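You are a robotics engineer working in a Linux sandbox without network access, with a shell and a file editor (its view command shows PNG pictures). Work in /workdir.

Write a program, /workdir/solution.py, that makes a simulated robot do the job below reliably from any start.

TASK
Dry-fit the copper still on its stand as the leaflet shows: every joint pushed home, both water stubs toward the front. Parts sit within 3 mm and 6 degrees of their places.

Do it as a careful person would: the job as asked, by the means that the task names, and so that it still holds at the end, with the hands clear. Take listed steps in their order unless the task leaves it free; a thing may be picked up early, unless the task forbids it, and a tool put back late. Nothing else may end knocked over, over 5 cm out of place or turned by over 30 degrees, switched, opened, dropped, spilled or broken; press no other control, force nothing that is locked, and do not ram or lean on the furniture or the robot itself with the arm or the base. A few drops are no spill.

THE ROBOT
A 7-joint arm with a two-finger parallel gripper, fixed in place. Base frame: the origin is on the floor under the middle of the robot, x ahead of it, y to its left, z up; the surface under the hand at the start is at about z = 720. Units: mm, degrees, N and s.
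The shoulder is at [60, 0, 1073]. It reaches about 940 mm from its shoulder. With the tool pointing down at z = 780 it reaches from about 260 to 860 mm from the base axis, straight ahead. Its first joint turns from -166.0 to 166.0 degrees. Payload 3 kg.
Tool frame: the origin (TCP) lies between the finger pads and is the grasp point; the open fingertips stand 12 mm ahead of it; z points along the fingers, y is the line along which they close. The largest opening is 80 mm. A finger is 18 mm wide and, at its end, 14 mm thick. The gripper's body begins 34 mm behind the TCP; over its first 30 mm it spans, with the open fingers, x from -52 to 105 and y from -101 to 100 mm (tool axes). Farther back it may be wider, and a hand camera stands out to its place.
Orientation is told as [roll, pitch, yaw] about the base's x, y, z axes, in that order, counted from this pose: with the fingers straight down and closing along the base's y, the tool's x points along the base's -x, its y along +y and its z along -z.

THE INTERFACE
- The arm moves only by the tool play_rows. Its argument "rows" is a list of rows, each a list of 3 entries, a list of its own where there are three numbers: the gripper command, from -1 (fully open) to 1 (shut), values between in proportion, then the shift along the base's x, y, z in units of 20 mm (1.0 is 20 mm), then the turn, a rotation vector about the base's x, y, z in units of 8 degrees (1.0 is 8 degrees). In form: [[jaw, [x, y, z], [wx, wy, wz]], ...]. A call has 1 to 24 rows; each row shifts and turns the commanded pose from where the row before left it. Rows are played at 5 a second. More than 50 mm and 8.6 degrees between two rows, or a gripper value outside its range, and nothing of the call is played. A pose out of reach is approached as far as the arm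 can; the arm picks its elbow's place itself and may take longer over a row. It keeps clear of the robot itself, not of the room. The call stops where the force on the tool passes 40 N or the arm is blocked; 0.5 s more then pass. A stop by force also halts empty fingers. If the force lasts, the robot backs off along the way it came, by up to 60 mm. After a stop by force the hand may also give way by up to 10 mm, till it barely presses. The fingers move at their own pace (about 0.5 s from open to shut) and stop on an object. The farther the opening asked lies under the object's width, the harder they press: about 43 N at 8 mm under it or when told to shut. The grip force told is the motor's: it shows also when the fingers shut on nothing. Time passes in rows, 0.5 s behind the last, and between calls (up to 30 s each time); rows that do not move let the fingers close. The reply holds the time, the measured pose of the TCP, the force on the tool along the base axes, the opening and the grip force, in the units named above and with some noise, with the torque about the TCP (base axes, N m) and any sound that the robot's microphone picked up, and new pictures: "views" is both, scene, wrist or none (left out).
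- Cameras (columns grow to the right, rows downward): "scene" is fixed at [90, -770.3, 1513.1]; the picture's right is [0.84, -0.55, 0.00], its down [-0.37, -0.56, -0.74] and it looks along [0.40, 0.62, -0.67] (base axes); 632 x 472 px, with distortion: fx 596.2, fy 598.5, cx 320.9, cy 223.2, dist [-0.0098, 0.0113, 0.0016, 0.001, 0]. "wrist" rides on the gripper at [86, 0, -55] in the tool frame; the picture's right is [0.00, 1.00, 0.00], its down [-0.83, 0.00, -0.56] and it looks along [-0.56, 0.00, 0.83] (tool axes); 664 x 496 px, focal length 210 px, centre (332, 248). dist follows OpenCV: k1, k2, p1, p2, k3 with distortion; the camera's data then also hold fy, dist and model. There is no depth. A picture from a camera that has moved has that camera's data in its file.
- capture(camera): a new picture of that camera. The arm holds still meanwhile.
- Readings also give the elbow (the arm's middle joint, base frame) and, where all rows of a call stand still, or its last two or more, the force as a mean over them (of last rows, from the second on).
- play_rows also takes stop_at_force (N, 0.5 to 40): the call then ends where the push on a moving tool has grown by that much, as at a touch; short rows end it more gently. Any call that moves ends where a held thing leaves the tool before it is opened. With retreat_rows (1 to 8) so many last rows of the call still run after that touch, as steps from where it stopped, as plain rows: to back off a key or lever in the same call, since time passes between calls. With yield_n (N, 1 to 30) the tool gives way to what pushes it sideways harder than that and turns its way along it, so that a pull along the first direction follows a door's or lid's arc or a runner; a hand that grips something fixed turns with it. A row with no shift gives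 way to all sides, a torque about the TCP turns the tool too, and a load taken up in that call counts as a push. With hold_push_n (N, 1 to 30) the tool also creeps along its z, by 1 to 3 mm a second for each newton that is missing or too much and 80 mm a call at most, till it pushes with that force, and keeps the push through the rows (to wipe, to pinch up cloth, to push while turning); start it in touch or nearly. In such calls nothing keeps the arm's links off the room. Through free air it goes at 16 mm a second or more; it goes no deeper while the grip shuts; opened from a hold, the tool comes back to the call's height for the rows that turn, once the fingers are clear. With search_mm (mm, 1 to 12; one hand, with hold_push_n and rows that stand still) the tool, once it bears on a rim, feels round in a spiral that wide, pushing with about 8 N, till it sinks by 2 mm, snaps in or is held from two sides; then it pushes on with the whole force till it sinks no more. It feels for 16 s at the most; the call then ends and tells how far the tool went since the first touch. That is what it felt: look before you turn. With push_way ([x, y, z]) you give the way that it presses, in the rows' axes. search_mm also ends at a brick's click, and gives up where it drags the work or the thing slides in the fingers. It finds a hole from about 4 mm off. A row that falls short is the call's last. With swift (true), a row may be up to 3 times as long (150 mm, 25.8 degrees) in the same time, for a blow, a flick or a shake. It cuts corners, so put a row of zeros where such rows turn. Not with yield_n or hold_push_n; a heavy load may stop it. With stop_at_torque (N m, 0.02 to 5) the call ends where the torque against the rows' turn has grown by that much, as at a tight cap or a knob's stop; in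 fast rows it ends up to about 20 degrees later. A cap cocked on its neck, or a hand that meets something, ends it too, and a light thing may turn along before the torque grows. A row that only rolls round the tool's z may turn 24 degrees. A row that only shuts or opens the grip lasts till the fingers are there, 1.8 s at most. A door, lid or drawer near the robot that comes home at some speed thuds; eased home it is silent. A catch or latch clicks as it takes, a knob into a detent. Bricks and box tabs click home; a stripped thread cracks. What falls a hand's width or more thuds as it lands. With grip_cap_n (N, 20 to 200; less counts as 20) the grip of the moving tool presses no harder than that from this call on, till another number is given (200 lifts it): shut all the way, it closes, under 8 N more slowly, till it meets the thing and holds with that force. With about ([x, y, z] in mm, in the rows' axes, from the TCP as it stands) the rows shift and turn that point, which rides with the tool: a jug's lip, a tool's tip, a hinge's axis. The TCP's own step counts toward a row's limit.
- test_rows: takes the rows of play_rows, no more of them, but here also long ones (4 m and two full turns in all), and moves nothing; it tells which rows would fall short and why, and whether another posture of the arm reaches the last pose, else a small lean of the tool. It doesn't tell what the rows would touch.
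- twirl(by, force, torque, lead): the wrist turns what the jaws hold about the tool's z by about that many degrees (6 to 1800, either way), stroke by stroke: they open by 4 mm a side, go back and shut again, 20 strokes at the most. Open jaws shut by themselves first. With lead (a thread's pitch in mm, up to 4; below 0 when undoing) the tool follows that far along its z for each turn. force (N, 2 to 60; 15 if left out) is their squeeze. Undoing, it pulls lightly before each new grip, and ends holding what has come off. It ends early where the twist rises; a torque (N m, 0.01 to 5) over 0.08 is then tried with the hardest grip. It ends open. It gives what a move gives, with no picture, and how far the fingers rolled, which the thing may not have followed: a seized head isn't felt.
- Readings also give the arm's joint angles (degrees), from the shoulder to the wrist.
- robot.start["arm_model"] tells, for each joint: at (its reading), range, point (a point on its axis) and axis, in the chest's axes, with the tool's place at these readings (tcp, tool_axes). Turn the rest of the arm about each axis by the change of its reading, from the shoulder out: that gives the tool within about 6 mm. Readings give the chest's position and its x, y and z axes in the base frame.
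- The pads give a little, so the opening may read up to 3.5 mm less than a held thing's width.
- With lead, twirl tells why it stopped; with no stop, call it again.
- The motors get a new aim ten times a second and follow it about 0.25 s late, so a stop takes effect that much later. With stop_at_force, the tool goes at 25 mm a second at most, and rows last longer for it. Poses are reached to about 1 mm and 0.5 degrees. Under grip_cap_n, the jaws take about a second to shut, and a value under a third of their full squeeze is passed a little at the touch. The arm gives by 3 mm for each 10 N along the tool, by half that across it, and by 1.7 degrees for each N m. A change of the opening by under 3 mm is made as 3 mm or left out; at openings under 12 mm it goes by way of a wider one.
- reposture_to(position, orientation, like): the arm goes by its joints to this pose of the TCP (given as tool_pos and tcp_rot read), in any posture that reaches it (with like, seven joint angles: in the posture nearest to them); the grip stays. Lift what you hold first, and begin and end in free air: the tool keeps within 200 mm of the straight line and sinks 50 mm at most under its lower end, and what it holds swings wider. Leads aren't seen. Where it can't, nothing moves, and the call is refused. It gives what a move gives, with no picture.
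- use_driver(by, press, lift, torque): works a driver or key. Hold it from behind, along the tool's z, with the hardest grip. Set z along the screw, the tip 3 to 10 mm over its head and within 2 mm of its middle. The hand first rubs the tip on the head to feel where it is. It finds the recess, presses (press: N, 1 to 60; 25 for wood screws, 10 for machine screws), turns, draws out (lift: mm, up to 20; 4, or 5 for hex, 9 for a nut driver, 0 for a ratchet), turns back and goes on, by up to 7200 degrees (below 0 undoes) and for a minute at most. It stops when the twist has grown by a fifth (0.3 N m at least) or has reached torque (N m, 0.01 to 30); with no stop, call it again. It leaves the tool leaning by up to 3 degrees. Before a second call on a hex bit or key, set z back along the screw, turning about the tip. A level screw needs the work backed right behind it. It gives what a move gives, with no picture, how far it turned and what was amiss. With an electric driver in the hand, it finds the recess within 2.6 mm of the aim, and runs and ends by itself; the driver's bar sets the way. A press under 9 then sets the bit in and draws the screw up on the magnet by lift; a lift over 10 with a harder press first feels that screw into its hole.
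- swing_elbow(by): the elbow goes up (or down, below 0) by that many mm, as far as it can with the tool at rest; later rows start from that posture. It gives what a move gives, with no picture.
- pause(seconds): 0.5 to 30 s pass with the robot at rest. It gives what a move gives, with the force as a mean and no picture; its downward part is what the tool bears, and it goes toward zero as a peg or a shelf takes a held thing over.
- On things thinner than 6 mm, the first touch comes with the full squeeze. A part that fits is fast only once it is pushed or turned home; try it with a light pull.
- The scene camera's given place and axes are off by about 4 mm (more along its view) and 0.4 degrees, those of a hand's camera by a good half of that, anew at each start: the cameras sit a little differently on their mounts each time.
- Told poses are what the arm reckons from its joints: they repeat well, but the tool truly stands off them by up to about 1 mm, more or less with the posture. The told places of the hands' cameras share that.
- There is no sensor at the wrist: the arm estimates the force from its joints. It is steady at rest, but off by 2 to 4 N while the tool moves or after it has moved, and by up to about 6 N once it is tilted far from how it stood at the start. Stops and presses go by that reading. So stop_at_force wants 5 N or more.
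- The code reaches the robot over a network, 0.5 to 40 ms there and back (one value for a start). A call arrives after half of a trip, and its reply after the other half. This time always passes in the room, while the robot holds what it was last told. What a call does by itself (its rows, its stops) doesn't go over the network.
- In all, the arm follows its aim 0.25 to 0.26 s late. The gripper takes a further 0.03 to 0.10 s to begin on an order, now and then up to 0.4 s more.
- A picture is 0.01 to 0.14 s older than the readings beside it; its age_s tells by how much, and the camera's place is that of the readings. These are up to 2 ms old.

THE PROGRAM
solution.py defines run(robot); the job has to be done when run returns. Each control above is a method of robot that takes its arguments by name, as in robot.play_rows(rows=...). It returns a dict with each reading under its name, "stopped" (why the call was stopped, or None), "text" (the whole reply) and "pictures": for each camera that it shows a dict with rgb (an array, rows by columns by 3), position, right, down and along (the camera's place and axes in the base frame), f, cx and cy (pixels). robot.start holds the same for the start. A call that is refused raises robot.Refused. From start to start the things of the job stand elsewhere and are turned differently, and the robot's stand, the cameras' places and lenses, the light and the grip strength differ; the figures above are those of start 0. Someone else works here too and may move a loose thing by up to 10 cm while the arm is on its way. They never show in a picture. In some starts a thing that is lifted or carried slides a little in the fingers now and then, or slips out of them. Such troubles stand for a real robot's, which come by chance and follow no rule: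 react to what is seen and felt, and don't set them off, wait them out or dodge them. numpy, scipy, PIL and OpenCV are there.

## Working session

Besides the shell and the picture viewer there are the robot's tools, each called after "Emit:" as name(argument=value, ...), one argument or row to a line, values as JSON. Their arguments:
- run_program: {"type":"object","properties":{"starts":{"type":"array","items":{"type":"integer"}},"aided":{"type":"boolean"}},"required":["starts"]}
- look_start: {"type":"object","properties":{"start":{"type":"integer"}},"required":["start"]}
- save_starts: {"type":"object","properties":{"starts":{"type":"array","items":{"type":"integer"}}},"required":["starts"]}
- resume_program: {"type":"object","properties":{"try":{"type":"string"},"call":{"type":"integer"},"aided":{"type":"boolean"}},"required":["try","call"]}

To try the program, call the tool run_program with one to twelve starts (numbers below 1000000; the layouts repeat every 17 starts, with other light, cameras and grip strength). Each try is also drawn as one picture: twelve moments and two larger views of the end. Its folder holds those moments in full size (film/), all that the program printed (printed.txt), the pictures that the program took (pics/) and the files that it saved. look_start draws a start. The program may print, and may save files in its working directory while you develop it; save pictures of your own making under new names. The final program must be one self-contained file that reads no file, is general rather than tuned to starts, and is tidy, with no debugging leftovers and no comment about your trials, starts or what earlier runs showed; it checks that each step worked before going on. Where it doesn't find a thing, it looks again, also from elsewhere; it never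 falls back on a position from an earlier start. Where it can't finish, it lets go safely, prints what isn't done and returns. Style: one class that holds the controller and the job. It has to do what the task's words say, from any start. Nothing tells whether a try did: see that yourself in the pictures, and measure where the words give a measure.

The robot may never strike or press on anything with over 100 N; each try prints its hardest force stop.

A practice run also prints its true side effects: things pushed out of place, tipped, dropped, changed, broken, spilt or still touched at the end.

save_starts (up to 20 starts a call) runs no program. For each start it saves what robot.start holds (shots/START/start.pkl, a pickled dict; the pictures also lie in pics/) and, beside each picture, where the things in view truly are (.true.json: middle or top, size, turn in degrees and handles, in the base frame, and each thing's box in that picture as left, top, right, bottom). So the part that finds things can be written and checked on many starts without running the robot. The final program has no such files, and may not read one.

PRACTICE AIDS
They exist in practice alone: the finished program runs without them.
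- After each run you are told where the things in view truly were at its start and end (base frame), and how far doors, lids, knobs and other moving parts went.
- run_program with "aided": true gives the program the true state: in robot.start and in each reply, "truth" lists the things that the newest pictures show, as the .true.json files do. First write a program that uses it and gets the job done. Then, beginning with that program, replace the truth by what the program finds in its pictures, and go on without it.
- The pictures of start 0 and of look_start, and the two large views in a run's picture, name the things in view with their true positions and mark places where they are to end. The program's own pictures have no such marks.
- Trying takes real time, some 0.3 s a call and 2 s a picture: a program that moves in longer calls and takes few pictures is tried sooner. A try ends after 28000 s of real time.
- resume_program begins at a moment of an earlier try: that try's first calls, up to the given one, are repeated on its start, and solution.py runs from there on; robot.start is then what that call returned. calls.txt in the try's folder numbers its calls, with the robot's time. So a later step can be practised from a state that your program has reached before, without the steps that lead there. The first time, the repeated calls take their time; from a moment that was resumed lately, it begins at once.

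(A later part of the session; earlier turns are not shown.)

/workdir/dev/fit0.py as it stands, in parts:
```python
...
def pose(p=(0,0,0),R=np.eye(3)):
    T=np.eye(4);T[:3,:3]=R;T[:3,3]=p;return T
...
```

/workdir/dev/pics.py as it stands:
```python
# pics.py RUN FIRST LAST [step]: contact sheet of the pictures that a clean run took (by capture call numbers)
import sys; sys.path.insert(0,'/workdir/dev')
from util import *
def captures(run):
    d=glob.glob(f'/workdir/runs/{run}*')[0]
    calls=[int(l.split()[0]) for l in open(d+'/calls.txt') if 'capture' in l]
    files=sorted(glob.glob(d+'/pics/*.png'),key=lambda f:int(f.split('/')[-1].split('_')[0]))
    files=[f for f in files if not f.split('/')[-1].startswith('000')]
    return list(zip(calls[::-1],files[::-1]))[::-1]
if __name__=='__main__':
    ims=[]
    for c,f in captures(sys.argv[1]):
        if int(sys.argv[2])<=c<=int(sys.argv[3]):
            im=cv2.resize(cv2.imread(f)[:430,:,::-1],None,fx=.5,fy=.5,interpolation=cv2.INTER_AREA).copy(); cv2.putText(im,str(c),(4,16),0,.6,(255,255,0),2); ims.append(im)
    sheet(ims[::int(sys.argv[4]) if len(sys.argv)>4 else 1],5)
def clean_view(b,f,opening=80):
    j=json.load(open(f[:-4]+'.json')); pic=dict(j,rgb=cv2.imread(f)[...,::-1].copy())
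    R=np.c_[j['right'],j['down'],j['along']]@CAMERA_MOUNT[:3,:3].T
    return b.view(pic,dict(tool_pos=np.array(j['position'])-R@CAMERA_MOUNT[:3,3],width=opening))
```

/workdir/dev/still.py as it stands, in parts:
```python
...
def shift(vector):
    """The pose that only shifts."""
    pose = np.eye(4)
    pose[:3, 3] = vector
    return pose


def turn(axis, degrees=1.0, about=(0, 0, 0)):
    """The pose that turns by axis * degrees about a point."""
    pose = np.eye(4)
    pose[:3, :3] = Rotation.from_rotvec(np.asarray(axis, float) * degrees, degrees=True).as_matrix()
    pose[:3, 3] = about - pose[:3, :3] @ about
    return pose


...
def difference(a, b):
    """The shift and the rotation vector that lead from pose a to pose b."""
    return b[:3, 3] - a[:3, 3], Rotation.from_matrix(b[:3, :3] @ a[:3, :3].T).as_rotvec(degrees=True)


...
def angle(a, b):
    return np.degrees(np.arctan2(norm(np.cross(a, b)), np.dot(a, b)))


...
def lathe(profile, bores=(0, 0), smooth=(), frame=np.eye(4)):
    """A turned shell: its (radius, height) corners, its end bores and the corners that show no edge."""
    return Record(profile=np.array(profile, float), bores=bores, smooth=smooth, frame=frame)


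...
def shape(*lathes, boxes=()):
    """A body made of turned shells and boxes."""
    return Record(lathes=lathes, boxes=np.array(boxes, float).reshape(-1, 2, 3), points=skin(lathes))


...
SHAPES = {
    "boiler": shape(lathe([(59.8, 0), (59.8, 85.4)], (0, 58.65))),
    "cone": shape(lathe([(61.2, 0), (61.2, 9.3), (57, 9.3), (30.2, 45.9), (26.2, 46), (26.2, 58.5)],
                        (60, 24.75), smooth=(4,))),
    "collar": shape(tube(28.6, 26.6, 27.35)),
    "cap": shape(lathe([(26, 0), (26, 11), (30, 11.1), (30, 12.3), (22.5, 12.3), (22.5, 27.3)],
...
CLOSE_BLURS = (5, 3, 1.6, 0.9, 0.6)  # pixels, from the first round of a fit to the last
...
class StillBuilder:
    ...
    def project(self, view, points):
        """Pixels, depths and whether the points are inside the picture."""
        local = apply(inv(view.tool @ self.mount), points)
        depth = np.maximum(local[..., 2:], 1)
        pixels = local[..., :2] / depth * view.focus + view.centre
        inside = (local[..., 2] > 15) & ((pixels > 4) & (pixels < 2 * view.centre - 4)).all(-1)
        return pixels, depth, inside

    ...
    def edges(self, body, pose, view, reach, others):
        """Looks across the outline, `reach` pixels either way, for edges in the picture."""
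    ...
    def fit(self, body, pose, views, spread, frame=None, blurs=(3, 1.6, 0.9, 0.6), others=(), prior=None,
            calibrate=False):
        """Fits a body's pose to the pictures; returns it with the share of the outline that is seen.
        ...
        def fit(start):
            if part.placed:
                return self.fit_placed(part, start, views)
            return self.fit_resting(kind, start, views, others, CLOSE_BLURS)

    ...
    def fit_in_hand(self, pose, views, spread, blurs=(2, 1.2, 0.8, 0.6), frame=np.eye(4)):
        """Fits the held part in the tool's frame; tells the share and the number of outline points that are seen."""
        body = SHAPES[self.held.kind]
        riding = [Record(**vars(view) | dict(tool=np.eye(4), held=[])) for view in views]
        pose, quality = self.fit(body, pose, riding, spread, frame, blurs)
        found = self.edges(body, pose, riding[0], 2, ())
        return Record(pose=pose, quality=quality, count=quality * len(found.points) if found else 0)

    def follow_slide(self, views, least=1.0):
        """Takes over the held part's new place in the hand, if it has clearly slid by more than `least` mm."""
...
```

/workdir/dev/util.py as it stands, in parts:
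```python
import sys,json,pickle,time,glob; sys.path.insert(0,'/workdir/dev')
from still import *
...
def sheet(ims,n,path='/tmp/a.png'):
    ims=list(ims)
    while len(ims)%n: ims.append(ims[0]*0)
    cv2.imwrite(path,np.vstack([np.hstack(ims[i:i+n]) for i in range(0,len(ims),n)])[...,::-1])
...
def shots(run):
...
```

Emit:
resume_program(
  try="029_start211",
  call=747,
  aided=true,
)

```text
start 211: the program ran to its end; ended at 1291 s after 65 calls; force stops 0; side effects: still neck is still touched; picture: runs/037_start211/film.png
truly, at the start (base frame, mm): riveted copper boiler middle [238.0, 792.0, 772.0], turned 79.0 degrees; vapour cone middle [109.0, 654.0, 760.0], turned -32.0 degrees; still collar middle [385.0, 626.0, 745.0], turned -45.0 degrees; still cap middle [318.0, 559.0, 745.0], turned -45.0 degrees; column tube middle [638.0, 522.0, 740.0], turned -45.0 degrees; column reducer middle [255.0, 495.0, 766.0], turned -45.0 degrees; copper stub middle [717.0, 163.0, 755.0], turned -79.0 degrees; long condenser pipe middle [753.0, 272.0, 869.0], turned -45.0 degrees; jacket tee middle [638.0, 267.0, 761.0], turned -45.0 degrees; water jacket middle [806.0, 219.0, 792.0], turned -45.0 degrees; jacket tee middle [761.0, 202.0, 761.0], turned 45.0 degrees; copper stub middle [590.0, 187.0, 748.0], turned -45.0 degrees; copper stub middle [640.0, 138.0, 748.0], turned -45.0 degrees; swan neck middle [431.0, 233.0, 749.0], turned 135.0 degrees; still kit board middle [467.0, 403.0, 751.0], turned -45.0 degrees; still stand middle [491.0, 428.0, 772.0], turned -45.0 degrees
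truly, at the end (base frame, mm): riveted copper boiler middle [453.0, 467.0, 784.0], turned -45.0 degrees; vapour cone middle [453.0, 467.0, 848.0], turned 75.0 degrees; still collar middle [452.0, 467.0, 878.0], turned 15.0 degrees; still cap middle [452.0, 467.0, 893.0], turned 90.0 degrees; column tube middle [452.0, 467.0, 932.0], turned 166.0 degrees; column reducer middle [452.0, 467.0, 978.0], turned 74.0 degrees; copper stub middle [452.0, 467.0, 1023.0], turned -80.0 degrees; long condenser pipe middle [558.0, 360.0, 909.0], turned 118.0 degrees; jacket tee middle [554.0, 356.0, 841.0], turned -135.0 degrees; water jacket middle [559.0, 360.0, 911.0], turned -15.0 degrees; jacket tee middle [553.0, 355.0, 981.0], turned -135.0 degrees; copper stub middle [532.0, 334.0, 839.0], turned -46.0 degrees; copper stub middle [531.0, 332.0, 979.0], turned -34.0 degrees; swan neck middle [503.0, 410.0, 1075.0], turned 135.0 degrees; still stand middle [492.0, 428.0, 772.0], turned -45.0 degrees; still kit board middle [467.0, 403.0, 751.0], turned -45.0 degrees
fitted 13 t 1291.1 real 75 pics 3
```

```bash
cd /workdir; cat runs/037*/log.txt | grep -v TRUTH | cut -c1-250
```

```text
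[0 1242s 0r v0] grain 1.27 F [ 0. -2. -1.]
[745 1249s 7r v3] measure stub 0.61 [-0.42 -0.48 -0.61] [-0.02 -0.04  0.  ] | est-true [ 0.23 -0.03 -1.21] yaw -80.0/165 tilt 0/0.3 F [2. 1. 0.]
[745 1249s 7r v3] measure pipe 0.50 [-0.    0.   -0.44] [ 0.24 -0.03 -0.  ] | est-true [ 0.63 -0.1  -0.98] yaw 118.0/-45 tilt 0/0.2 F [2. 1. 0.]
[745 1249s 7r v3] held swan neck 0.57 0.42 F [2. 1. 0.]
[745 1249s 7r v3] SLID 0.52 [-0.95 -0.22 -1.85] [ 0.02 -0.02  0.07] F [2. 1. 0.]
[750 1254s 11r v3]    T ('side', 0) [ 21.1  -0.6 345.6] copp [-56.  -0. 292.] 0 long [ 95.  -1. 178.] 0 swan [ 21.  -1. 339.] 8 f [-0.5  2.5  0.5] [-0.25 -0.14 -0.02] F [1. 2. 0.]
[752 1255s 13r v3]    T (13.5, True) [ 20.9  -0.8 343. ] copp [-56.  -0. 292.] 0 long [ 95.  -1. 178.] 0 swan [ 21.  -1. 337.] 7 f [1.5 2.5 1.8] [-0.24 -0.01  0.08] F [3. 1. 2.]
[754 1256s 17r v3]    T (12, True) [ 20.6  -1.5 342.7] copp [-56.  -0. 292.] 0 long [ 95.  -1. 178.] 0 swan [ 21.  -3. 336.] 7 f [2.1 2.2 2.9] [-0.16 -0.11  0.08] F [3. 0. 3.]
[756 1257s 20r v3]    T (10.5, True) [ 20.9  -1.3 341.8] copp [-56.  -0. 292.] 0 long [ 95.  -1. 178.] 0 swan [ 21.  -3. 336.] 7 f [2.2 2.2 4.1] [-0.16 -0.16  0.08] F [3. 0. 4.]
[758 1259s 23r v3]    T (9, True) [ 21.   -0.9 338.6] copp [-56.  -0. 292.] 0 long [ 95.  -1. 178.] 0 swan [ 21.  -6. 336.] 35 f [ 2.   2.9 -0. ] [-0.3   0.05  0.13] F [4. 1. 0.]
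[760 1260s 27r v3]    T (7.5, True) [ 20.8  -0.8 338.2] copp [-56.  -0. 292.] 0 long [ 95.  -1. 178.] 0 swan [ 21.  -6. 336.] 36 f [2.1 3.4 2.1] [-0.39 -0.08  0.11] F [4. 1. 2.]
[766 1265s 32r v3]    T ('side', -1.0) [ 21.3  -1.3 346.3] copp [-56.  -0. 292.] 0 long [ 95.  -1. 178.] 0 swan [ 21.  -6. 344.] 36 f [ 1.1  3.1 -1.9] [-0.28  0.01  0.01] F [ 3.  1. -2.]
[768 1267s 34r v3]    T (13.5, True) [ 20.5  -2.5 343.7] copp [-56.  -0. 292.] 0 long [ 95.  -1. 178.] 0 swan [ 21.  -8. 341.] 36 f [ 0.8  2.8 -0.9] [-0.25  0.01  0.09] F [ 3.  1. -1.]
[770 1268s 35r v3]    T (12, True) [ 20.8  -2.5 341.8] copp [-56.  -0. 292.] 0 long [ 95.  -1. 178.] 0 swan [ 21.  -8. 339.] 36 f [ 1.7  2.3 -0.2] [-0.18  0.08  0.09] F [ 3.  0. -0.]
[772 1269s 37r v3]    T (10.5, True) [ 20.9  -2.3 340.4] copp [-56.  -0. 292.] 0 long [ 95.  -1. 178.] 0 swan [ 21.  -8. 338.] 36 f [ 2.   1.3 -0.4] [-0.11  0.11  0.07] F [ 2. -0. -0.]
[774 1270s 38r v3]    T (9, True) [ 20.9  -2.5 339. ] copp [-56.  -0. 292.] 0 long [ 95.  -1. 178.] 0 swan [ 21.  -8. 336.] 36 f [ 1.7  0.4 -0.8] [-0.04  0.09  0.08] F [ 2. -1. -1.]
[776 1272s 41r v3]    T (7.5, True) [ 20.8  -2.1 337.1] copp [-56.  -0. 292.] 0 long [ 96.  -0. 178.] 0 swan [ 21.  -7. 335.] 36 f [ 1.5  0.9 -0.4] [-0.08  0.05  0.07] F [ 2. -0. -0.]
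[779 1274s 45r v3]    T ('side', 1.0) [ 20.5   0.  346.5] copp [-56.  -0. 292.] 0 long [ 95.  -1. 178.] 0 swan [ 21.  -6. 344.] 36 f [ 0.6  1.1 -2.3] [-0.13  0.01 -0.05] F [ 1.  0. -2.]
[781 1276s 47r v3]    T (13.5, True) [ 20.4   0.3 343. ] copp [-56.  -0. 292.] 0 long [ 95.  -1. 178.] 0 swan [ 21.  -6. 341.] 36 f [ 1.6  1.6 -2.3] [-0.19  0.15  0.03] F [ 2.  0. -2.]
[783 1277s 49r v3]    T (12, True) [ 20.4   0.1 341.9] copp [-56.  -0. 292.] 0 long [ 95.  -1. 178.] 0 swan [ 21.  -6. 339.] 36 f [ 1.9  1.3 -1.7] [-0.19  0.19  0.04] F [ 2. -0. -2.]
[785 1278s 50r v3]    T (10.5, True) [ 20.4   0.1 340.5] copp [-56.  -0. 292.] 0 long [ 95.  -1. 178.] 0 swan [ 21.  -6. 338.] 36 f [ 2.2  1.2 -1.3] [-0.18  0.25  0.06] F [ 2. -1. -1.]
[787 1279s 53r v3]    T (9, True) [ 20.6   0.5 338.7] copp [-56.  -0. 292.] 0 long [ 95.  -1. 178.] 0 swan [ 20.  -5. 337.] 36 f [1.3 0.8 0.3] [-0.16  0.15  0.05] F [ 2. -0.  0.]
[789 1281s 57r v3]    T (7.5, True) [ 20.5   0.6 338.2] copp [-56.  -0. 292.] 0 long [ 95.  -1. 178.] 0 swan [ 20.  -5. 336.] 36 f [1.3 0.6 2. ] [-0.15 -0.01  0.05] F [ 1. -0.  2.]
[792 1283s 62r v3]    T ('side', 2.0) [ 21.1   0.9 346.3] copp [-56.  -0. 292.] 0 long [ 95.  -1. 178.] 0 swan [ 21.  -4. 344.] 36 f [ 1.2  0.5 -0. ] [-0.05  0.06 -0.1 ] F [ 1. -0.  0.]
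[794 1285s 64r v3]    T (13.5, True) [ 20.9   0.9 342.8] copp [-56.  -0. 292.] 0 long [ 95.  -1. 178.] 0 swan [ 21.  -4. 341.] 36 f [2.1 1.1 1.2] [-0.08  0.13  0.01] F [ 2. -1.  1.]
[796 1286s 66r v3]    T (12, True) [ 21.    0.8 341.6] copp [-56.  -0. 292.] 0 long [ 95.  -1. 178.] 0 swan [ 21.  -4. 339.] 36 f [2.1 1.7 0.6] [-0.13  0.16  0.04] F [ 3. -0.  1.]
[798 1287s 67r v3]    T (10.5, True) [ 21.1   1.  340.4] copp [-56.  -0. 292.] 0 long [ 95.  -1. 178.] 0 swan [ 21.  -4. 338.] 36 f [1.9 2.1 0.7] [-0.18  0.16  0.03] F [3. 0. 1.]
[800 1288s 69r v3]    T (9, True) [ 21.1   1.1 338.7] copp [-56.  -0. 292.] 0 long [ 95.  -1. 178.] 0 swan [ 21.  -4. 336.] 36 f [2.  2.8 0.7] [-0.26  0.2   0.04] F [3. 0. 1.]
[802 1290s 73r v3]    T (7.5, True) [ 21.1   1.1 338.2] copp [-56.  -0. 292.] 0 long [ 95.  -1. 178.] 0 swan [ 21.  -4. 336.] 36 f [2.  3.3 2.9] [-0.33  0.02  0.05] F [4. 1. 3.]
```

```bash
cd /workdir; python3 - <<'EOF'
import sys; sys.path.insert(0,'/workdir/dev')
from util import *
ims=[]
for run,sel in (('037',(3,6,7,8,13,26)),('034',(3,7,12,22,30,35))):
    fs=sorted(glob.glob(f'/workdir/runs/{run}*/pics/*.png'),key=lambda f:int(f.split('/')[-1].split('_')[0]))
    print(len(fs))
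    for i in sel:
        im=cv2.imread(fs[min(i,len(fs)-1)])[40:430,200:464,::-1].copy(); cv2.putText(im,f'{run} {fs[min(i,len(fs)-1)].split("/")[-1][:3]}',(4,16),0,.6,(255,255,0),2); ims.append(im)
sheet(ims,6)
EOF
```

```text
28
38
```

View /tmp/a.png

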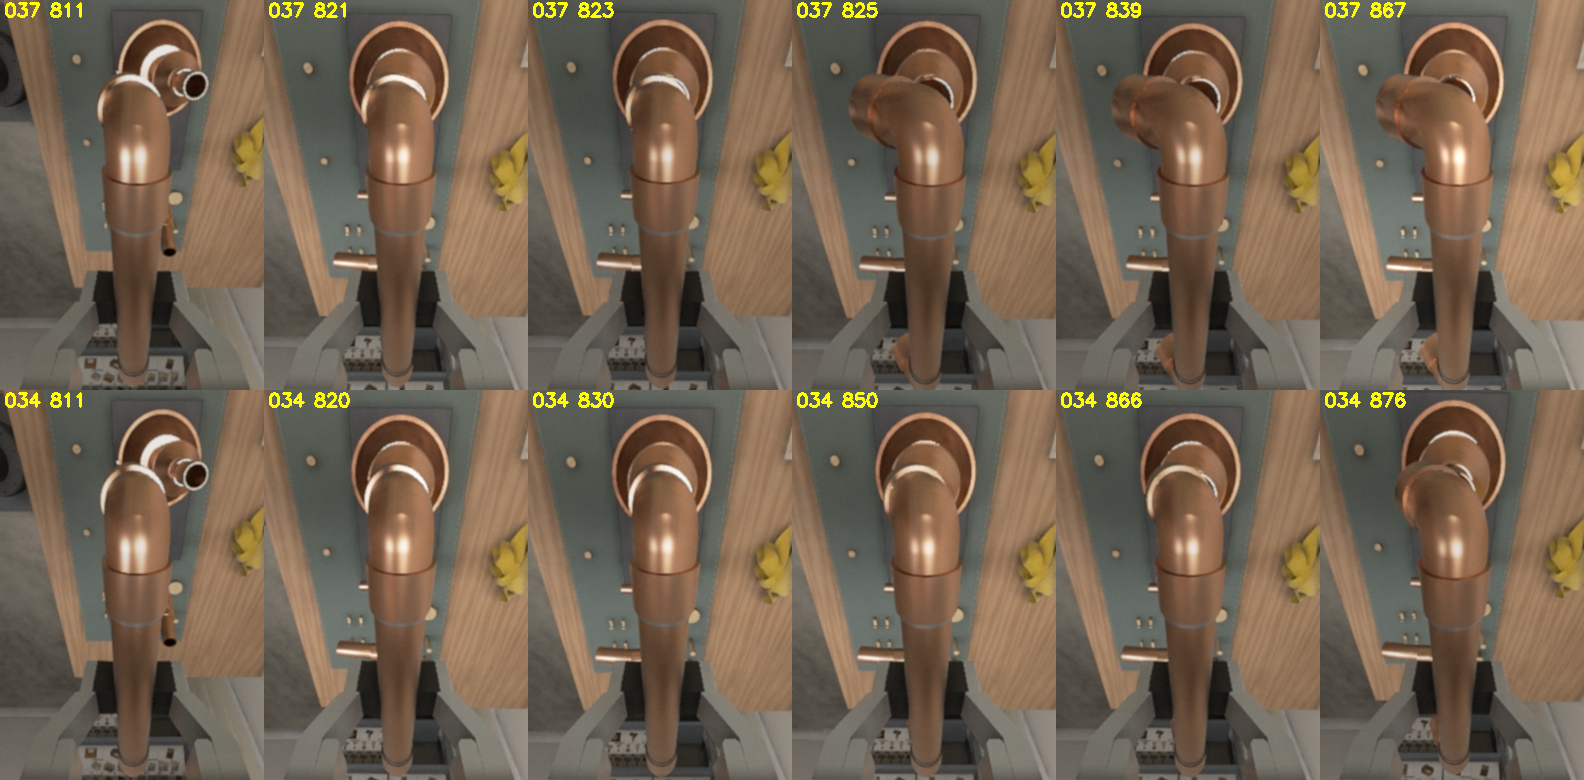

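```bash
cd /workdir; cat > dev/ev_roll.py <<'EOF'
import sys; sys.path.insert(0,'/workdir/dev')
from pics import *
import still
b,at,S=shots('037'); at(2)
base=b.held.in_hand
def variants():
    yield 'now',SHAPES['swan neck']
    for r,h in ((9.1,16),(9.1,14),(8.9,16)):
        L=list(SHAPES['swan neck'].lathes)
        for i,x in ((1,-75),(2,75)): L[i]=lathe([(r,0),(r,h)],(7.9,0),frame=shift((x,0,0)))
        yield f'{r},{h}',shape(*L)
def files(run): return sorted(glob.glob(f'/workdir/runs/{run}*/pics/*.png'),key=lambda f:int(f.split('/')[-1].split('_')[0]))
F=[(files('037')[i],t) for i,t in ((3,8),(4,8),(7,7),(8,35))]+[(files('034')[i],t) for i,t in ((3,5),(7,5),(22,11),(35,20))]
C=dict(captures('029_start211')); F+=[(C[740],0),(C[723],0),(C[717],0),(C[745],4)]
ims=[]
for f,t in F:
    v=clean_view(b,f,15); v.tool=np.eye(4); v.held=[]
    out=[]
    for name,body in variants():
        p0,q0=b.fit(body,base,[v],(3,.3,3,.01,1,.5),np.eye(4),CLOSE_BLURS[1:])
        fr=p0@shift(27.1*Z); res=[]
        for r in (0,-6,6,-14,14,-24,24,-36,36):
            p,q=b.fit(body,p0@turn(X,r,27.1*Z),[v],(.2,.2,.2,5,.1,.1),fr,CLOSE_BLURS[2:])
            n=q*len(b.edges(body,p,v,2,()).points); res.append((n,q,difference(np.eye(4),inv(p0)@p)[1][0],p))
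        n,q,r,p=max(res,key=lambda e:e[0]); out.append(f'{name}: {r:5.1f} n{n:4.0f} q{q:.2f} (0: {res[0][2]:4.1f} n{res[0][0]:4.0f})')
        if name=='9.1,16':
            m=b.edges(body,p,v,3,()); px=b.project(v,m.points)[0]; K=4
            im=cv2.resize(np.uint8(v.rgb.clip(0,255))[100:200,275:375],None,fx=K,fy=K,interpolation=cv2.INTER_CUBIC)
            for u in (px-(275,100)+.5)*K-.5: cv2.circle(im,(int(u[0]),int(u[1])),1,(0,255,0),-1)
            cv2.putText(im,f'true {t} fit {r:.1f}',(4,16),0,.6,(255,255,0),2); ims.append(im)
    print(t,' | '.join(out))
sheet(ims,4)
EOF
python3 dev/ev_roll.py
```

```text
8 now:  -7.5 n 132 q0.67 (0: -1.2 n 109) | 9.1,16:  -7.7 n 144 q0.66 (0: -4.0 n 128) | 9.1,14:  -7.5 n 144 q0.66 (0: -3.1 n 123) | 8.9,16:  -8.2 n 146 q0.67 (0: -3.9 n 124)
8 now:  -4.6 n 123 q0.62 (0: -0.6 n 115) | 9.1,16:  -8.1 n 143 q0.64 (0: -0.6 n 122) | 9.1,14:  -8.1 n 144 q0.65 (0: -0.5 n 121) | 8.9,16:  -9.4 n 125 q0.57 (0: -2.5 n 120)
7 now:  -8.0 n 133 q0.67 (0:  0.1 n 117) | 9.1,16:  -8.1 n 147 q0.67 (0: -0.8 n 121) | 9.1,14:  -8.1 n 146 q0.67 (0: -3.0 n 126) | 8.9,16:  -8.6 n 143 q0.66 (0: -3.8 n 134)
35 now: -36.9 n 108 q0.52 (0: -2.1 n  95) | 9.1,16: -36.8 n 119 q0.50 (0: -3.8 n 104) | 9.1,14: -36.7 n 116 q0.49 (0: -2.0 n 104) | 8.9,16: -37.3 n 116 q0.49 (0:  0.3 n  96)
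5 now:  -4.9 n 129 q0.66 (0:  0.6 n 123) | 9.1,16:  -4.9 n 141 q0.66 (0:  0.6 n 131) | 9.1,14:  -4.9 n 143 q0.67 (0:  0.5 n 130) | 8.9,16:  -5.4 n 141 q0.67 (0:  0.3 n 119)
5 now:  -4.9 n 131 q0.67 (0:  0.4 n 122) | 9.1,16:  -4.9 n 145 q0.67 (0:  0.4 n 129) | 9.1,14:  -4.9 n 145 q0.68 (0:  0.3 n 128) | 8.9,16:  -5.2 n 144 q0.69 (0:  0.1 n 119)
11 now: -10.4 n 129 q0.64 (0: -4.6 n 118) | 9.1,16: -10.9 n 149 q0.67 (0: -5.5 n 136) | 9.1,14: -10.9 n 149 q0.67 (0: -5.5 n 133) | 8.9,16: -11.4 n 147 q0.66 (0: -5.5 n 135)
20 now: -20.8 n 121 q0.58 (0: -5.2 n 111) | 9.1,16: -20.8 n 129 q0.55 (0: -5.3 n 115) | 9.1,14: -20.8 n 137 q0.58 (0: -5.5 n 118) | 8.9,16: -21.2 n 129 q0.56 (0: -5.2 n 112)
0 now:   0.7 n 130 q0.70 (0:  0.7 n 130) | 9.1,16:  -0.3 n 140 q0.69 (0: -0.3 n 140) | 9.1,14:  -0.2 n 139 q0.70 (0: -0.2 n 139) | 8.9,16:  -2.9 n 137 q0.65 (0:  0.7 n 133)
0 now:  -3.1 n 135 q0.69 (0:  0.0 n 131) | 9.1,16:  -3.4 n 139 q0.66 (0: -0.5 n 135) | 9.1,14:  -3.1 n 140 q0.66 (0:  0.0 n 137) | 8.9,16:  -3.6 n 139 q0.68 (0: -0.7 n 121)
0 now:  -2.4 n 137 q0.72 (0:  0.2 n 135) | 9.1,16:  -2.4 n 145 q0.69 (0:  0.2 n 141) | 9.1,14:  -2.4 n 143 q0.69 (0:  0.2 n 142) | 8.9,16:  -3.7 n 137 q0.67 (0: -0.5 n 120)
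4 now:  -4.6 n 134 q0.68 (0:  0.7 n 127) | 9.1,16:   0.8 n 135 q0.66 (0:  0.8 n 135) | 9.1,14:  -4.6 n 145 q0.69 (0:  0.7 n 132) | 8.9,16:  -4.8 n 147 q0.70 (0:  0.7 n 123)
```

View /tmp/a.png

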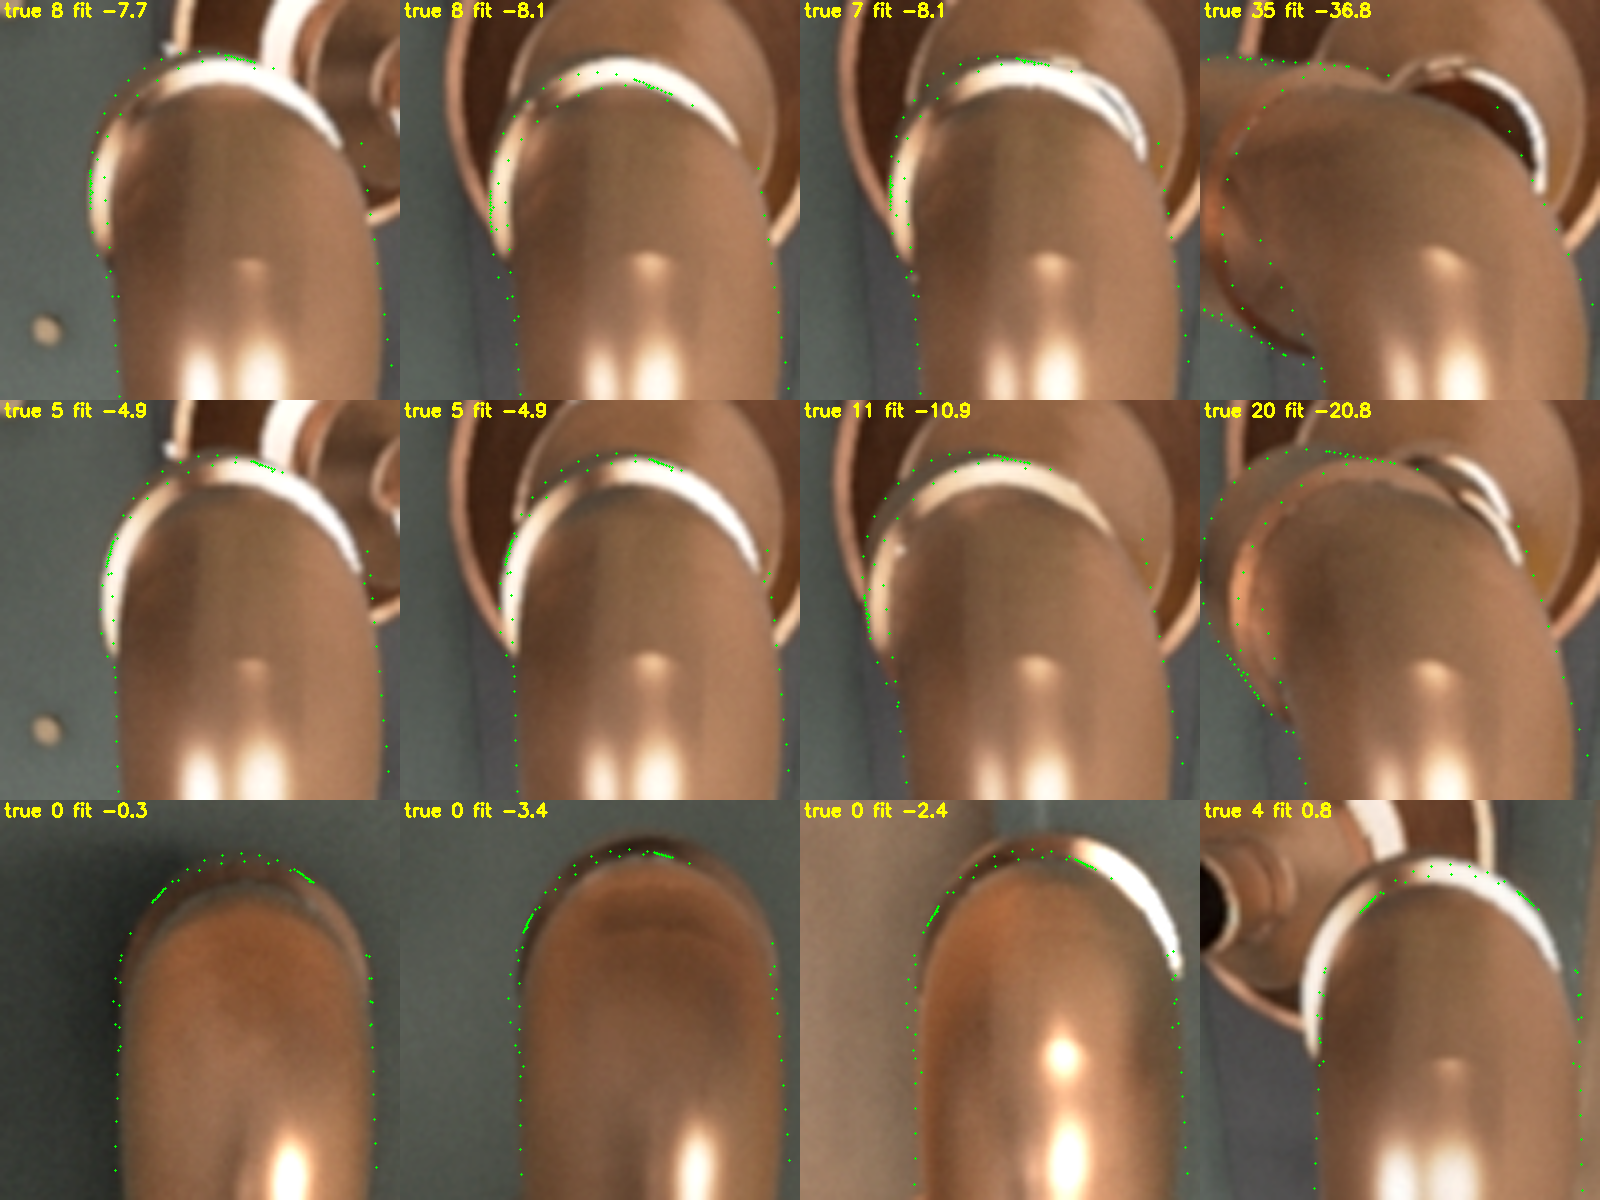

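```bash
cd /workdir; cat > dev/ev_roll2.py <<'EOF'
import sys; sys.path.insert(0,'/workdir/dev')
from pics import *
import still, re
from multiprocessing import Pool
def variants():
    yield 'now',SHAPES['swan neck']
    L=list(SHAPES['swan neck'].lathes)
    for i,x in ((1,-75),(2,75)): L[i]=lathe([(9.1,0),(9.1,14)],(7.9,0),frame=shift((x,0,0)))
    yield '14',shape(*L)
VAR=list(variants())
def roll(b,views,pose):
    tube=pose@shift(27.1*Z)
    kept=b.fit_in_hand(pose,views,(.4,.2,.4,.01,.1,.1),frame=tube)
    fits=[b.fit_in_hand(kept.pose@turn(X,d,27.1*Z),views,(.2,.1,.2,5,.05,.05),frame=tube) for d in (0,-6,6,-14,14,-24,24,-36,36)]
    best=max(fits,key=lambda f:f.count)
    return difference(np.eye(4),inv(kept.pose)@best.pose)[1][0],best.count/max(kept.count,1),best.quality
def one(run):
    out=[]
    try: b,at,S=shots(run)
    except Exception as e: return out
    held=[pickle.loads(s['state'])['held'] for s in S]
    log=open(glob.glob(f'/workdir/runs/{run}*')[0]+'/log.txt').read()
    for m in re.finditer(r'v(\d+)\] held swan neck.*\n(?:.*SLID.*\n)?(?:.*v\1\] enter 13 (.*) F .*\n)(.*)',log):
        i=int(m.group(1))-1
        views=[at(i-1),at(i)]; SHAPES['swan neck']=VAR[0][1]
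        if not b.held: continue
        b.follow_slide(views); r=[]
        for name,body in VAR:
            SHAPES['swan neck']=body; r.append('%5.1f x%.3f q%.2f'%roll(b,views,b.held.look.pose))
        t=[t['tilt'] for t in S[i]['truth'] or [] if t['name']=='swan neck']
        out.append(f"{run} v{i} {' | '.join(r)} true {t} pitch {angle(b.held.in_hand[:3,2],-Z):.0f} :: {m.group(2).split(']')[1][:7]} {m.group(3).split('] ',1)[1][:48]}")
    return out
if __name__=='__main__':
    runs=[d.split('/')[-1] for d in sorted(glob.glob('/workdir/runs/0[23]*')) if re.search(r'/(020|02[5-8]|030|034|037)_',d)]
    with Pool(2) as p:
        for o in p.imap(one,runs):
            for l in o: print(l,flush=True)
EOF
time python3 dev/ev_roll2.py
```

```text
020_start121 v169  -0.2 x0.998 q0.73 |  -0.2 x1.002 q0.73 true [1] pitch 29 ::  8.25 [ levelled [0. 0.] [-0.21 -0.31 -0.03] [-0.18 -0.0
020_start123 v270   8.8 x1.173 q0.56 |   8.5 x1.226 q0.49 true [10] pitch 90 ::  11.49  enter 13 [-0.3  -2.16  0.  ] 11.59 [ 0.36 -0.26]
020_start123 v272   8.7 x1.301 q0.62 |   8.6 x1.285 q0.53 true [9] pitch 90 ::  11.80  enter 13 [ 0.81 -2.73  0.  ] 12.00 [ 0.36 -0.19]
020_start123 v274   7.0 x1.279 q0.60 |   6.7 x1.252 q0.53 true [8] pitch 90 ::  12.30  enter 13 [-0.11 -2.48  0.  ] 11.80 [ 0.62 -0.4 ]
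020_start123 v280  10.9 x1.129 q0.73 |  11.0 x1.125 q0.67 true [11] pitch 90 ::  12.64  enter 13 [-1.11 -0.75  0.  ] 13.24 [0.29 0.38] F
020_start123 v282  11.1 x1.187 q0.72 |  11.0 x1.199 q0.66 true [11] pitch 90 ::  12.08  enter 13 [ 0.32 -1.36  0.  ] 12.48 [ 0.29 -0.7 ]
020_start123 v284  10.5 x1.193 q0.72 |  10.4 x1.187 q0.65 true [11] pitch 90 ::  13.23  enter 13 [ 1.66 -0.92  0.  ] 12.63 [-0.23 -0.62]
020_start125 v207  -3.3 x1.095 q0.72 |  -2.7 x1.045 q0.73 true [2] pitch 15 ::  9.04 [ levelled [0. 0.] [-0.17 -0.18 -0.  ] [ 0.1  -0.1
020_start127 v170  -0.1 x0.995 q0.70 |  -0.1 x0.997 q0.69 true [1] pitch 25 ::  8.43 [ levelled [0. 0.] [ 0.02  0.02 -0.09] [-0.21 -0. 
020_start128 v184   8.2 x1.235 q0.64 |   8.1 x1.201 q0.55 true [10] pitch 90 ::  10.61  enter 13 [-1.09 -1.08  0.  ] 10.51 [ 0.09 -0.07]
020_start128 v186   8.4 x1.243 q0.66 |   7.9 x1.249 q0.56 true [9] pitch 90 ::  10.62  enter 13 [-0.45 -1.69  0.  ] 10.52 [0.17 0.22] F
020_start128 v188   0.6 x0.999 q0.65 |   0.6 x1.012 q0.59 true [4] pitch 91 ::  10.64  enter 13 [-0.62 -1.27  0.  ] 10.54 [0.81 0.28] F
020_start129 v170   9.6 x1.172 q0.70 |   9.1 x1.185 q0.62 true [10] pitch 90 ::  10.15  levelled [0. 0.] [1.52 0.93 5.06] [ 1.36 -0.03 -
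020_start130 v182  -4.1 x1.118 q0.74 |  -4.0 x1.065 q0.72 true [0] pitch 15 ::  7.80 [ levelled [0. 0.] [0.74 0.12 0.06] [0.26 0.26 0.0
020_start131 v211   2.5 x1.009 q0.68 |   1.6 x1.014 q0.68 true [2] pitch 30 ::  8.16 [ levelled [0. 0.] [-0.23  0.26  0.74] [ 0.27  0.1
025_start142 v156   0.1 x1.008 q0.81 |   0.1 x1.003 q0.77 true [0] pitch 38 ::  7.89 [ levelled [0. 0.] [-0.17  0.14 -0.07] [-0.12 -0.1
025_start143 v120   0.2 x0.993 q0.70 |   0.2 x0.997 q0.69 true [2] pitch 25 ::  8.11 [ levelled [0. 0.] [-0.38 -0.13  0.1 ] [0.13 0.   
025_start144 v146  -2.6 x1.129 q0.75 |  -2.7 x1.178 q0.74 true [2] pitch 25 ::  7.89 [ levelled [0. 0.] [-0.22 -0.2  -0.08] [0.25 0.18 
025_start145 v139  -0.1 x1.006 q0.69 |  -0.1 x1.003 q0.68 true [0] pitch 25 ::  8.08 [ levelled [0. 0.] [ 0.12  0.06 -0.05] [ 0.07  0.0
025_start146 v120   4.0 x1.089 q0.77 |   1.1 x1.024 q0.78 true [1] pitch 15 ::  8.29 [ levelled [0. 0.] [-0.37  0.03  0.15] [ 0.21  0.3
025_start147 v127   0.0 x1.004 q0.77 |  -0.0 x0.999 q0.76 true [0] pitch 0 ::  8.00 [ levelled [0. 0.] [0.15 0.27 0.17] [0.07 0.07 0.2
025_start148 v142   2.6 x1.165 q0.67 |   2.5 x1.126 q0.67 true [2] pitch 30 ::  8.19 [ levelled [0. 0.] [0.24 0.07 0.85] [ 0.38 -0.   -
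025_start149 v135   0.2 x1.004 q0.68 |   0.2 x1.004 q0.65 true [0] pitch 15 ::  8.32 [ levelled [0. 0.] [-0.14  0.17  0.2 ] [ 0.    0.1
025_start150 v163   2.4 x1.072 q0.79 |   1.8 x1.018 q0.77 true [1] pitch 0 ::  7.89 [ levelled [0. 0.] [-0.29 -0.    0.07] [ 0.06  0.0
025_start151 v157  -0.4 x1.010 q0.63 |  -0.4 x1.016 q0.60 true [3] pitch 0 ::  7.97 [ levelled [0. 0.] [ 0.2  -0.1  -0.24] [ 0.21  0.2
025_start152 v134  -0.1 x1.005 q0.78 |   0.0 x1.001 q0.75 true [1] pitch 38 ::  8.08 [ levelled [0. 0.] [ 0.19 -0.01 -0.02] [ 0.31 -0. 
026_start153 v147   0.1 x1.003 q0.75 |   0.2 x1.005 q0.74 true [] pitch 28 ::  8.05 [ levelled [0. 0.] [ 0.67 -0.14 -0.32] [-0.07 -0.0
026_start154 v132   1.0 x1.026 q0.60 |   1.0 x1.052 q0.61 true [] pitch 29 ::  7.77 [ levelled [0. 0.] [ 0.23 -0.46  0.81] [ 0.25  0.2
026_start155 v123  -0.7 x1.001 q0.69 |  -0.6 x1.010 q0.70 true [] pitch 29 ::  8.36 [ levelled [0. 0.] [ 0.42 -0.22 -0.09] [-0.01 -0.0
026_start156 v169   2.2 x1.115 q0.70 |   2.3 x1.089 q0.70 true [] pitch 30 ::  8.14 [ levelled [0. 0.] [ 0.   -0.64  0.52] [0.03 0.   
026_start157 v131   0.3 x1.003 q0.77 |   0.3 x1.015 q0.78 true [] pitch 0 ::  8.02 [ levelled [0. 0.] [ 0.4  -0.39  0.41] [0.06 0.07 
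026_start158 v127 -21.5 x1.047 q0.55 | -22.0 x1.033 q0.49 true [] pitch 0 ::  8.17 [ levelled [0. 0.] [ 0.41  0.12 -0.21] [ 0.34  0.0
026_start159 v149  -3.7 x1.089 q0.66 |  -3.2 x1.052 q0.64 true [] pitch 15 ::  8.77 [ levelled [0. 0.] [ 0.42 -0.32  1.34] [ 0.2  -0.1
026_start160 v172   2.4 x1.038 q0.76 |   1.7 x1.073 q0.77 true [] pitch 0 ::  8.07 [ levelled [0. 0.] [-0.17  0.06  0.12] [ 0.    0.1
026_start161 v146  -1.2 x1.054 q0.74 |  -0.7 x1.044 q0.74 true [] pitch 2 ::  7.99 [ levelled [0. 0.] [ 0.06 -0.61 -0.24] [ 0.01  0.1
026_start163 v180  -3.8 x1.086 q0.73 |  -9.9 x1.049 q0.61 true [] pitch 15 ::  8.04 [ levelled [0. 0.] [-0.17 -0.21  0.34] [ 0.07 -0.0
026_start164 v124   0.5 x1.014 q0.73 |   0.4 x1.014 q0.71 true [] pitch 0 ::  7.59 [ levelled [0. 0.] [ 0.22 -0.02  0.37] [ 0.07 -0.0
027_start162 v120   0.5 x1.022 q0.73 |   0.5 x1.028 q0.73 true [] pitch 25 ::  7.91 [ levelled [0. 0.] [ 0.22 -0.03  0.01] [-0.04 -0.0
027_start165 v139  -2.4 x1.132 q0.72 |   2.3 x1.098 q0.71 true [] pitch 30 ::  8.10 [ levelled [0. 0.] [-0.28  0.24 -0.11] [-0.13  0. 
027_start166 v120   0.4 x0.998 q0.81 |   0.3 x1.002 q0.77 true [] pitch 15 ::  7.62 [ levelled [0. 0.] [ 0.32 -0.04 -0.41] [-0.07  0.2
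027_start167 v182  -0.7 x1.037 q0.64 |  -0.7 x1.027 q0.63 true [] pitch 0 ::  8.18 [ levelled [0. 0.] [ 0.55 -0.05  0.63] [0.37 0.21 
027_start168 v154  -0.3 x1.010 q0.75 |  -0.2 x1.006 q0.76 true [] pitch 0 ::  8.37 [ levelled [0. 0.] [-0.34 -0.24  0.56] [0.35 0.07 
027_start169 v149   0.3 x1.001 q0.81 |   0.3 x1.004 q0.77 true [] pitch 29 ::  7.77 [ levelled [0. 0.] [0.4  0.25 0.62] [-0.14  0.29 -
027_start170 v120   0.4 x1.017 q0.76 |   0.4 x1.016 q0.74 true [] pitch 29 ::  7.94 [ levelled [0. 0.] [-0.34 -0.15 -0.23] [-0.1   0.0
027_start171 v198   0.8 x1.050 q0.54 |   0.9 x1.065 q0.53 true [] pitch 30 ::  7.52 [ levelled [0. 0.] [ 0.28 -0.1  -0.07] [ 0.01 -0.0
027_start172 v146  -0.1 x1.010 q0.79 |  -0.3 x1.001 q0.80 true [] pitch 0 ::  7.74 [ levelled [0. 0.] [ 0.04 -0.14 -0.45] [0.07 0.35 
027_start173 v125   1.7 x1.112 q0.77 |   1.7 x1.095 q0.78 true [] pitch 30 ::  8.14 [ levelled [0. 0.] [-0.19 -0.31 -0.08] [-0.07 -0. 
027_start174 v129   4.5 x1.093 q0.77 |   4.6 x1.082 q0.75 true [] pitch 0 ::  8.10 [ levelled [0. 0.] [ 0.5  -0.07 -0.12] [0.07 0.07 
027_start175 v120   0.3 x1.001 q0.81 |   0.3 x1.009 q0.82 true [] pitch 0 ::  7.92 [ levelled [0. 0.] [-0.06 -0.49  0.68] [ 0.3   0.3
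028_start167 v140   0.8 x1.033 q0.68 |   0.8 x1.023 q0.70 true [] pitch 0 ::  8.00 [ levelled [0. 0.] [ 0.14 -0.21 -0.22] [-0.22 -0.0
028_start171 v196   0.4 x1.019 q0.62 |  -0.5 x1.023 q0.54 true [] pitch 99 ::  11.42  enter 13 [ 2.9 -0.3  0. ] 11.42 [ 0.38 -0.48] F 
028_start171 v198   5.1 x1.026 q0.52 |  -0.7 x1.022 q0.51 true [] pitch 99 ::  7.99 [ levelled [0. 0.] [ 0.63  0.18 -0.3 ] [-0.22 -0.3
028_start176 v137  -2.0 x1.101 q0.70 |  -1.9 x1.093 q0.70 true [] pitch 15 ::  8.30 [ levelled [0. 0.] [-0.07 -0.66  0.1 ] [ 0.3  -0. 
028_start177 v120  -0.1 x1.002 q0.78 |  -0.1 x1.000 q0.77 true [] pitch 25 ::  8.09 [ levelled [0. 0.] [-0.26  0.1   0.21] [-0.16 -0.1
028_start178 v129   0.1 x1.002 q0.83 |   0.1 x1.003 q0.83 true [] pitch 0 ::  7.67 [ levelled [0. 0.] [-0.33 -0.5   0.26] [-0.01  0.2
028_start179 v120   0.3 x1.009 q0.74 |   0.3 x1.012 q0.74 true [] pitch 25 ::  7.89 [ levelled [0. 0.] [-0.15 -0.13  0.08] [0.23 0.09 
028_start180 v127  -8.6 x1.098 q0.61 |  -9.0 x1.025 q0.59 true [] pitch 15 ::  7.71 [ levelled [0. 0.] [ 0.21 -0.18  0.38] [0.   0.14 
028_start181 v131   0.1 x0.999 q0.78 |   0.1 x0.999 q0.78 true [] pitch 0 ::  8.04 [ levelled [0. 0.] [ 0.86 -0.35  0.22] [ 0.14  0.1
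028_start182 v121  -4.3 x1.051 q0.66 |  -4.0 x1.070 q0.63 true [] pitch 30 ::  7.89 [ levelled [0. 0.] [-0.38  0.13 -0.02] [ 0.12 -0.2
028_start183 v129   0.1 x1.003 q0.68 |   0.2 x1.003 q0.64 true [] pitch 15 ::  8.07 [ levelled [0. 0.] [ 0.19  0.13 -0.03] [-0.07 -0.0
028_start184 v124   0.3 x1.009 q0.80 |   0.5 x1.008 q0.81 true [] pitch 0 ::  7.95 [ levelled [0. 0.] [ 0.16 -0.02 -0.27] [0.32 0.18 
028_start185 v153  -0.2 x1.014 q0.75 |  -0.3 x1.014 q0.75 true [] pitch 0 ::  8.19 [ levelled [0. 0.] [ 0.21  0.16 -0.42] [0.21 0.07 
030_start204 v120   0.3 x1.003 q0.73 |   0.3 x1.002 q0.70 true [] pitch 29 ::  8.15 [ levelled [0. 0.] [-0.5   0.11  0.59] [-0.07  0.1
030_start211 v149  -0.1 x1.005 q0.59 |  -0.1 x0.999 q0.58 true [] pitch 0 ::  6.65 [ levelled [0. 0.] [0.67 0.31 0.07] [-0.14  0.14 -
real	0m51.360s
user	1m34.616s
sys	0m4.683s
```

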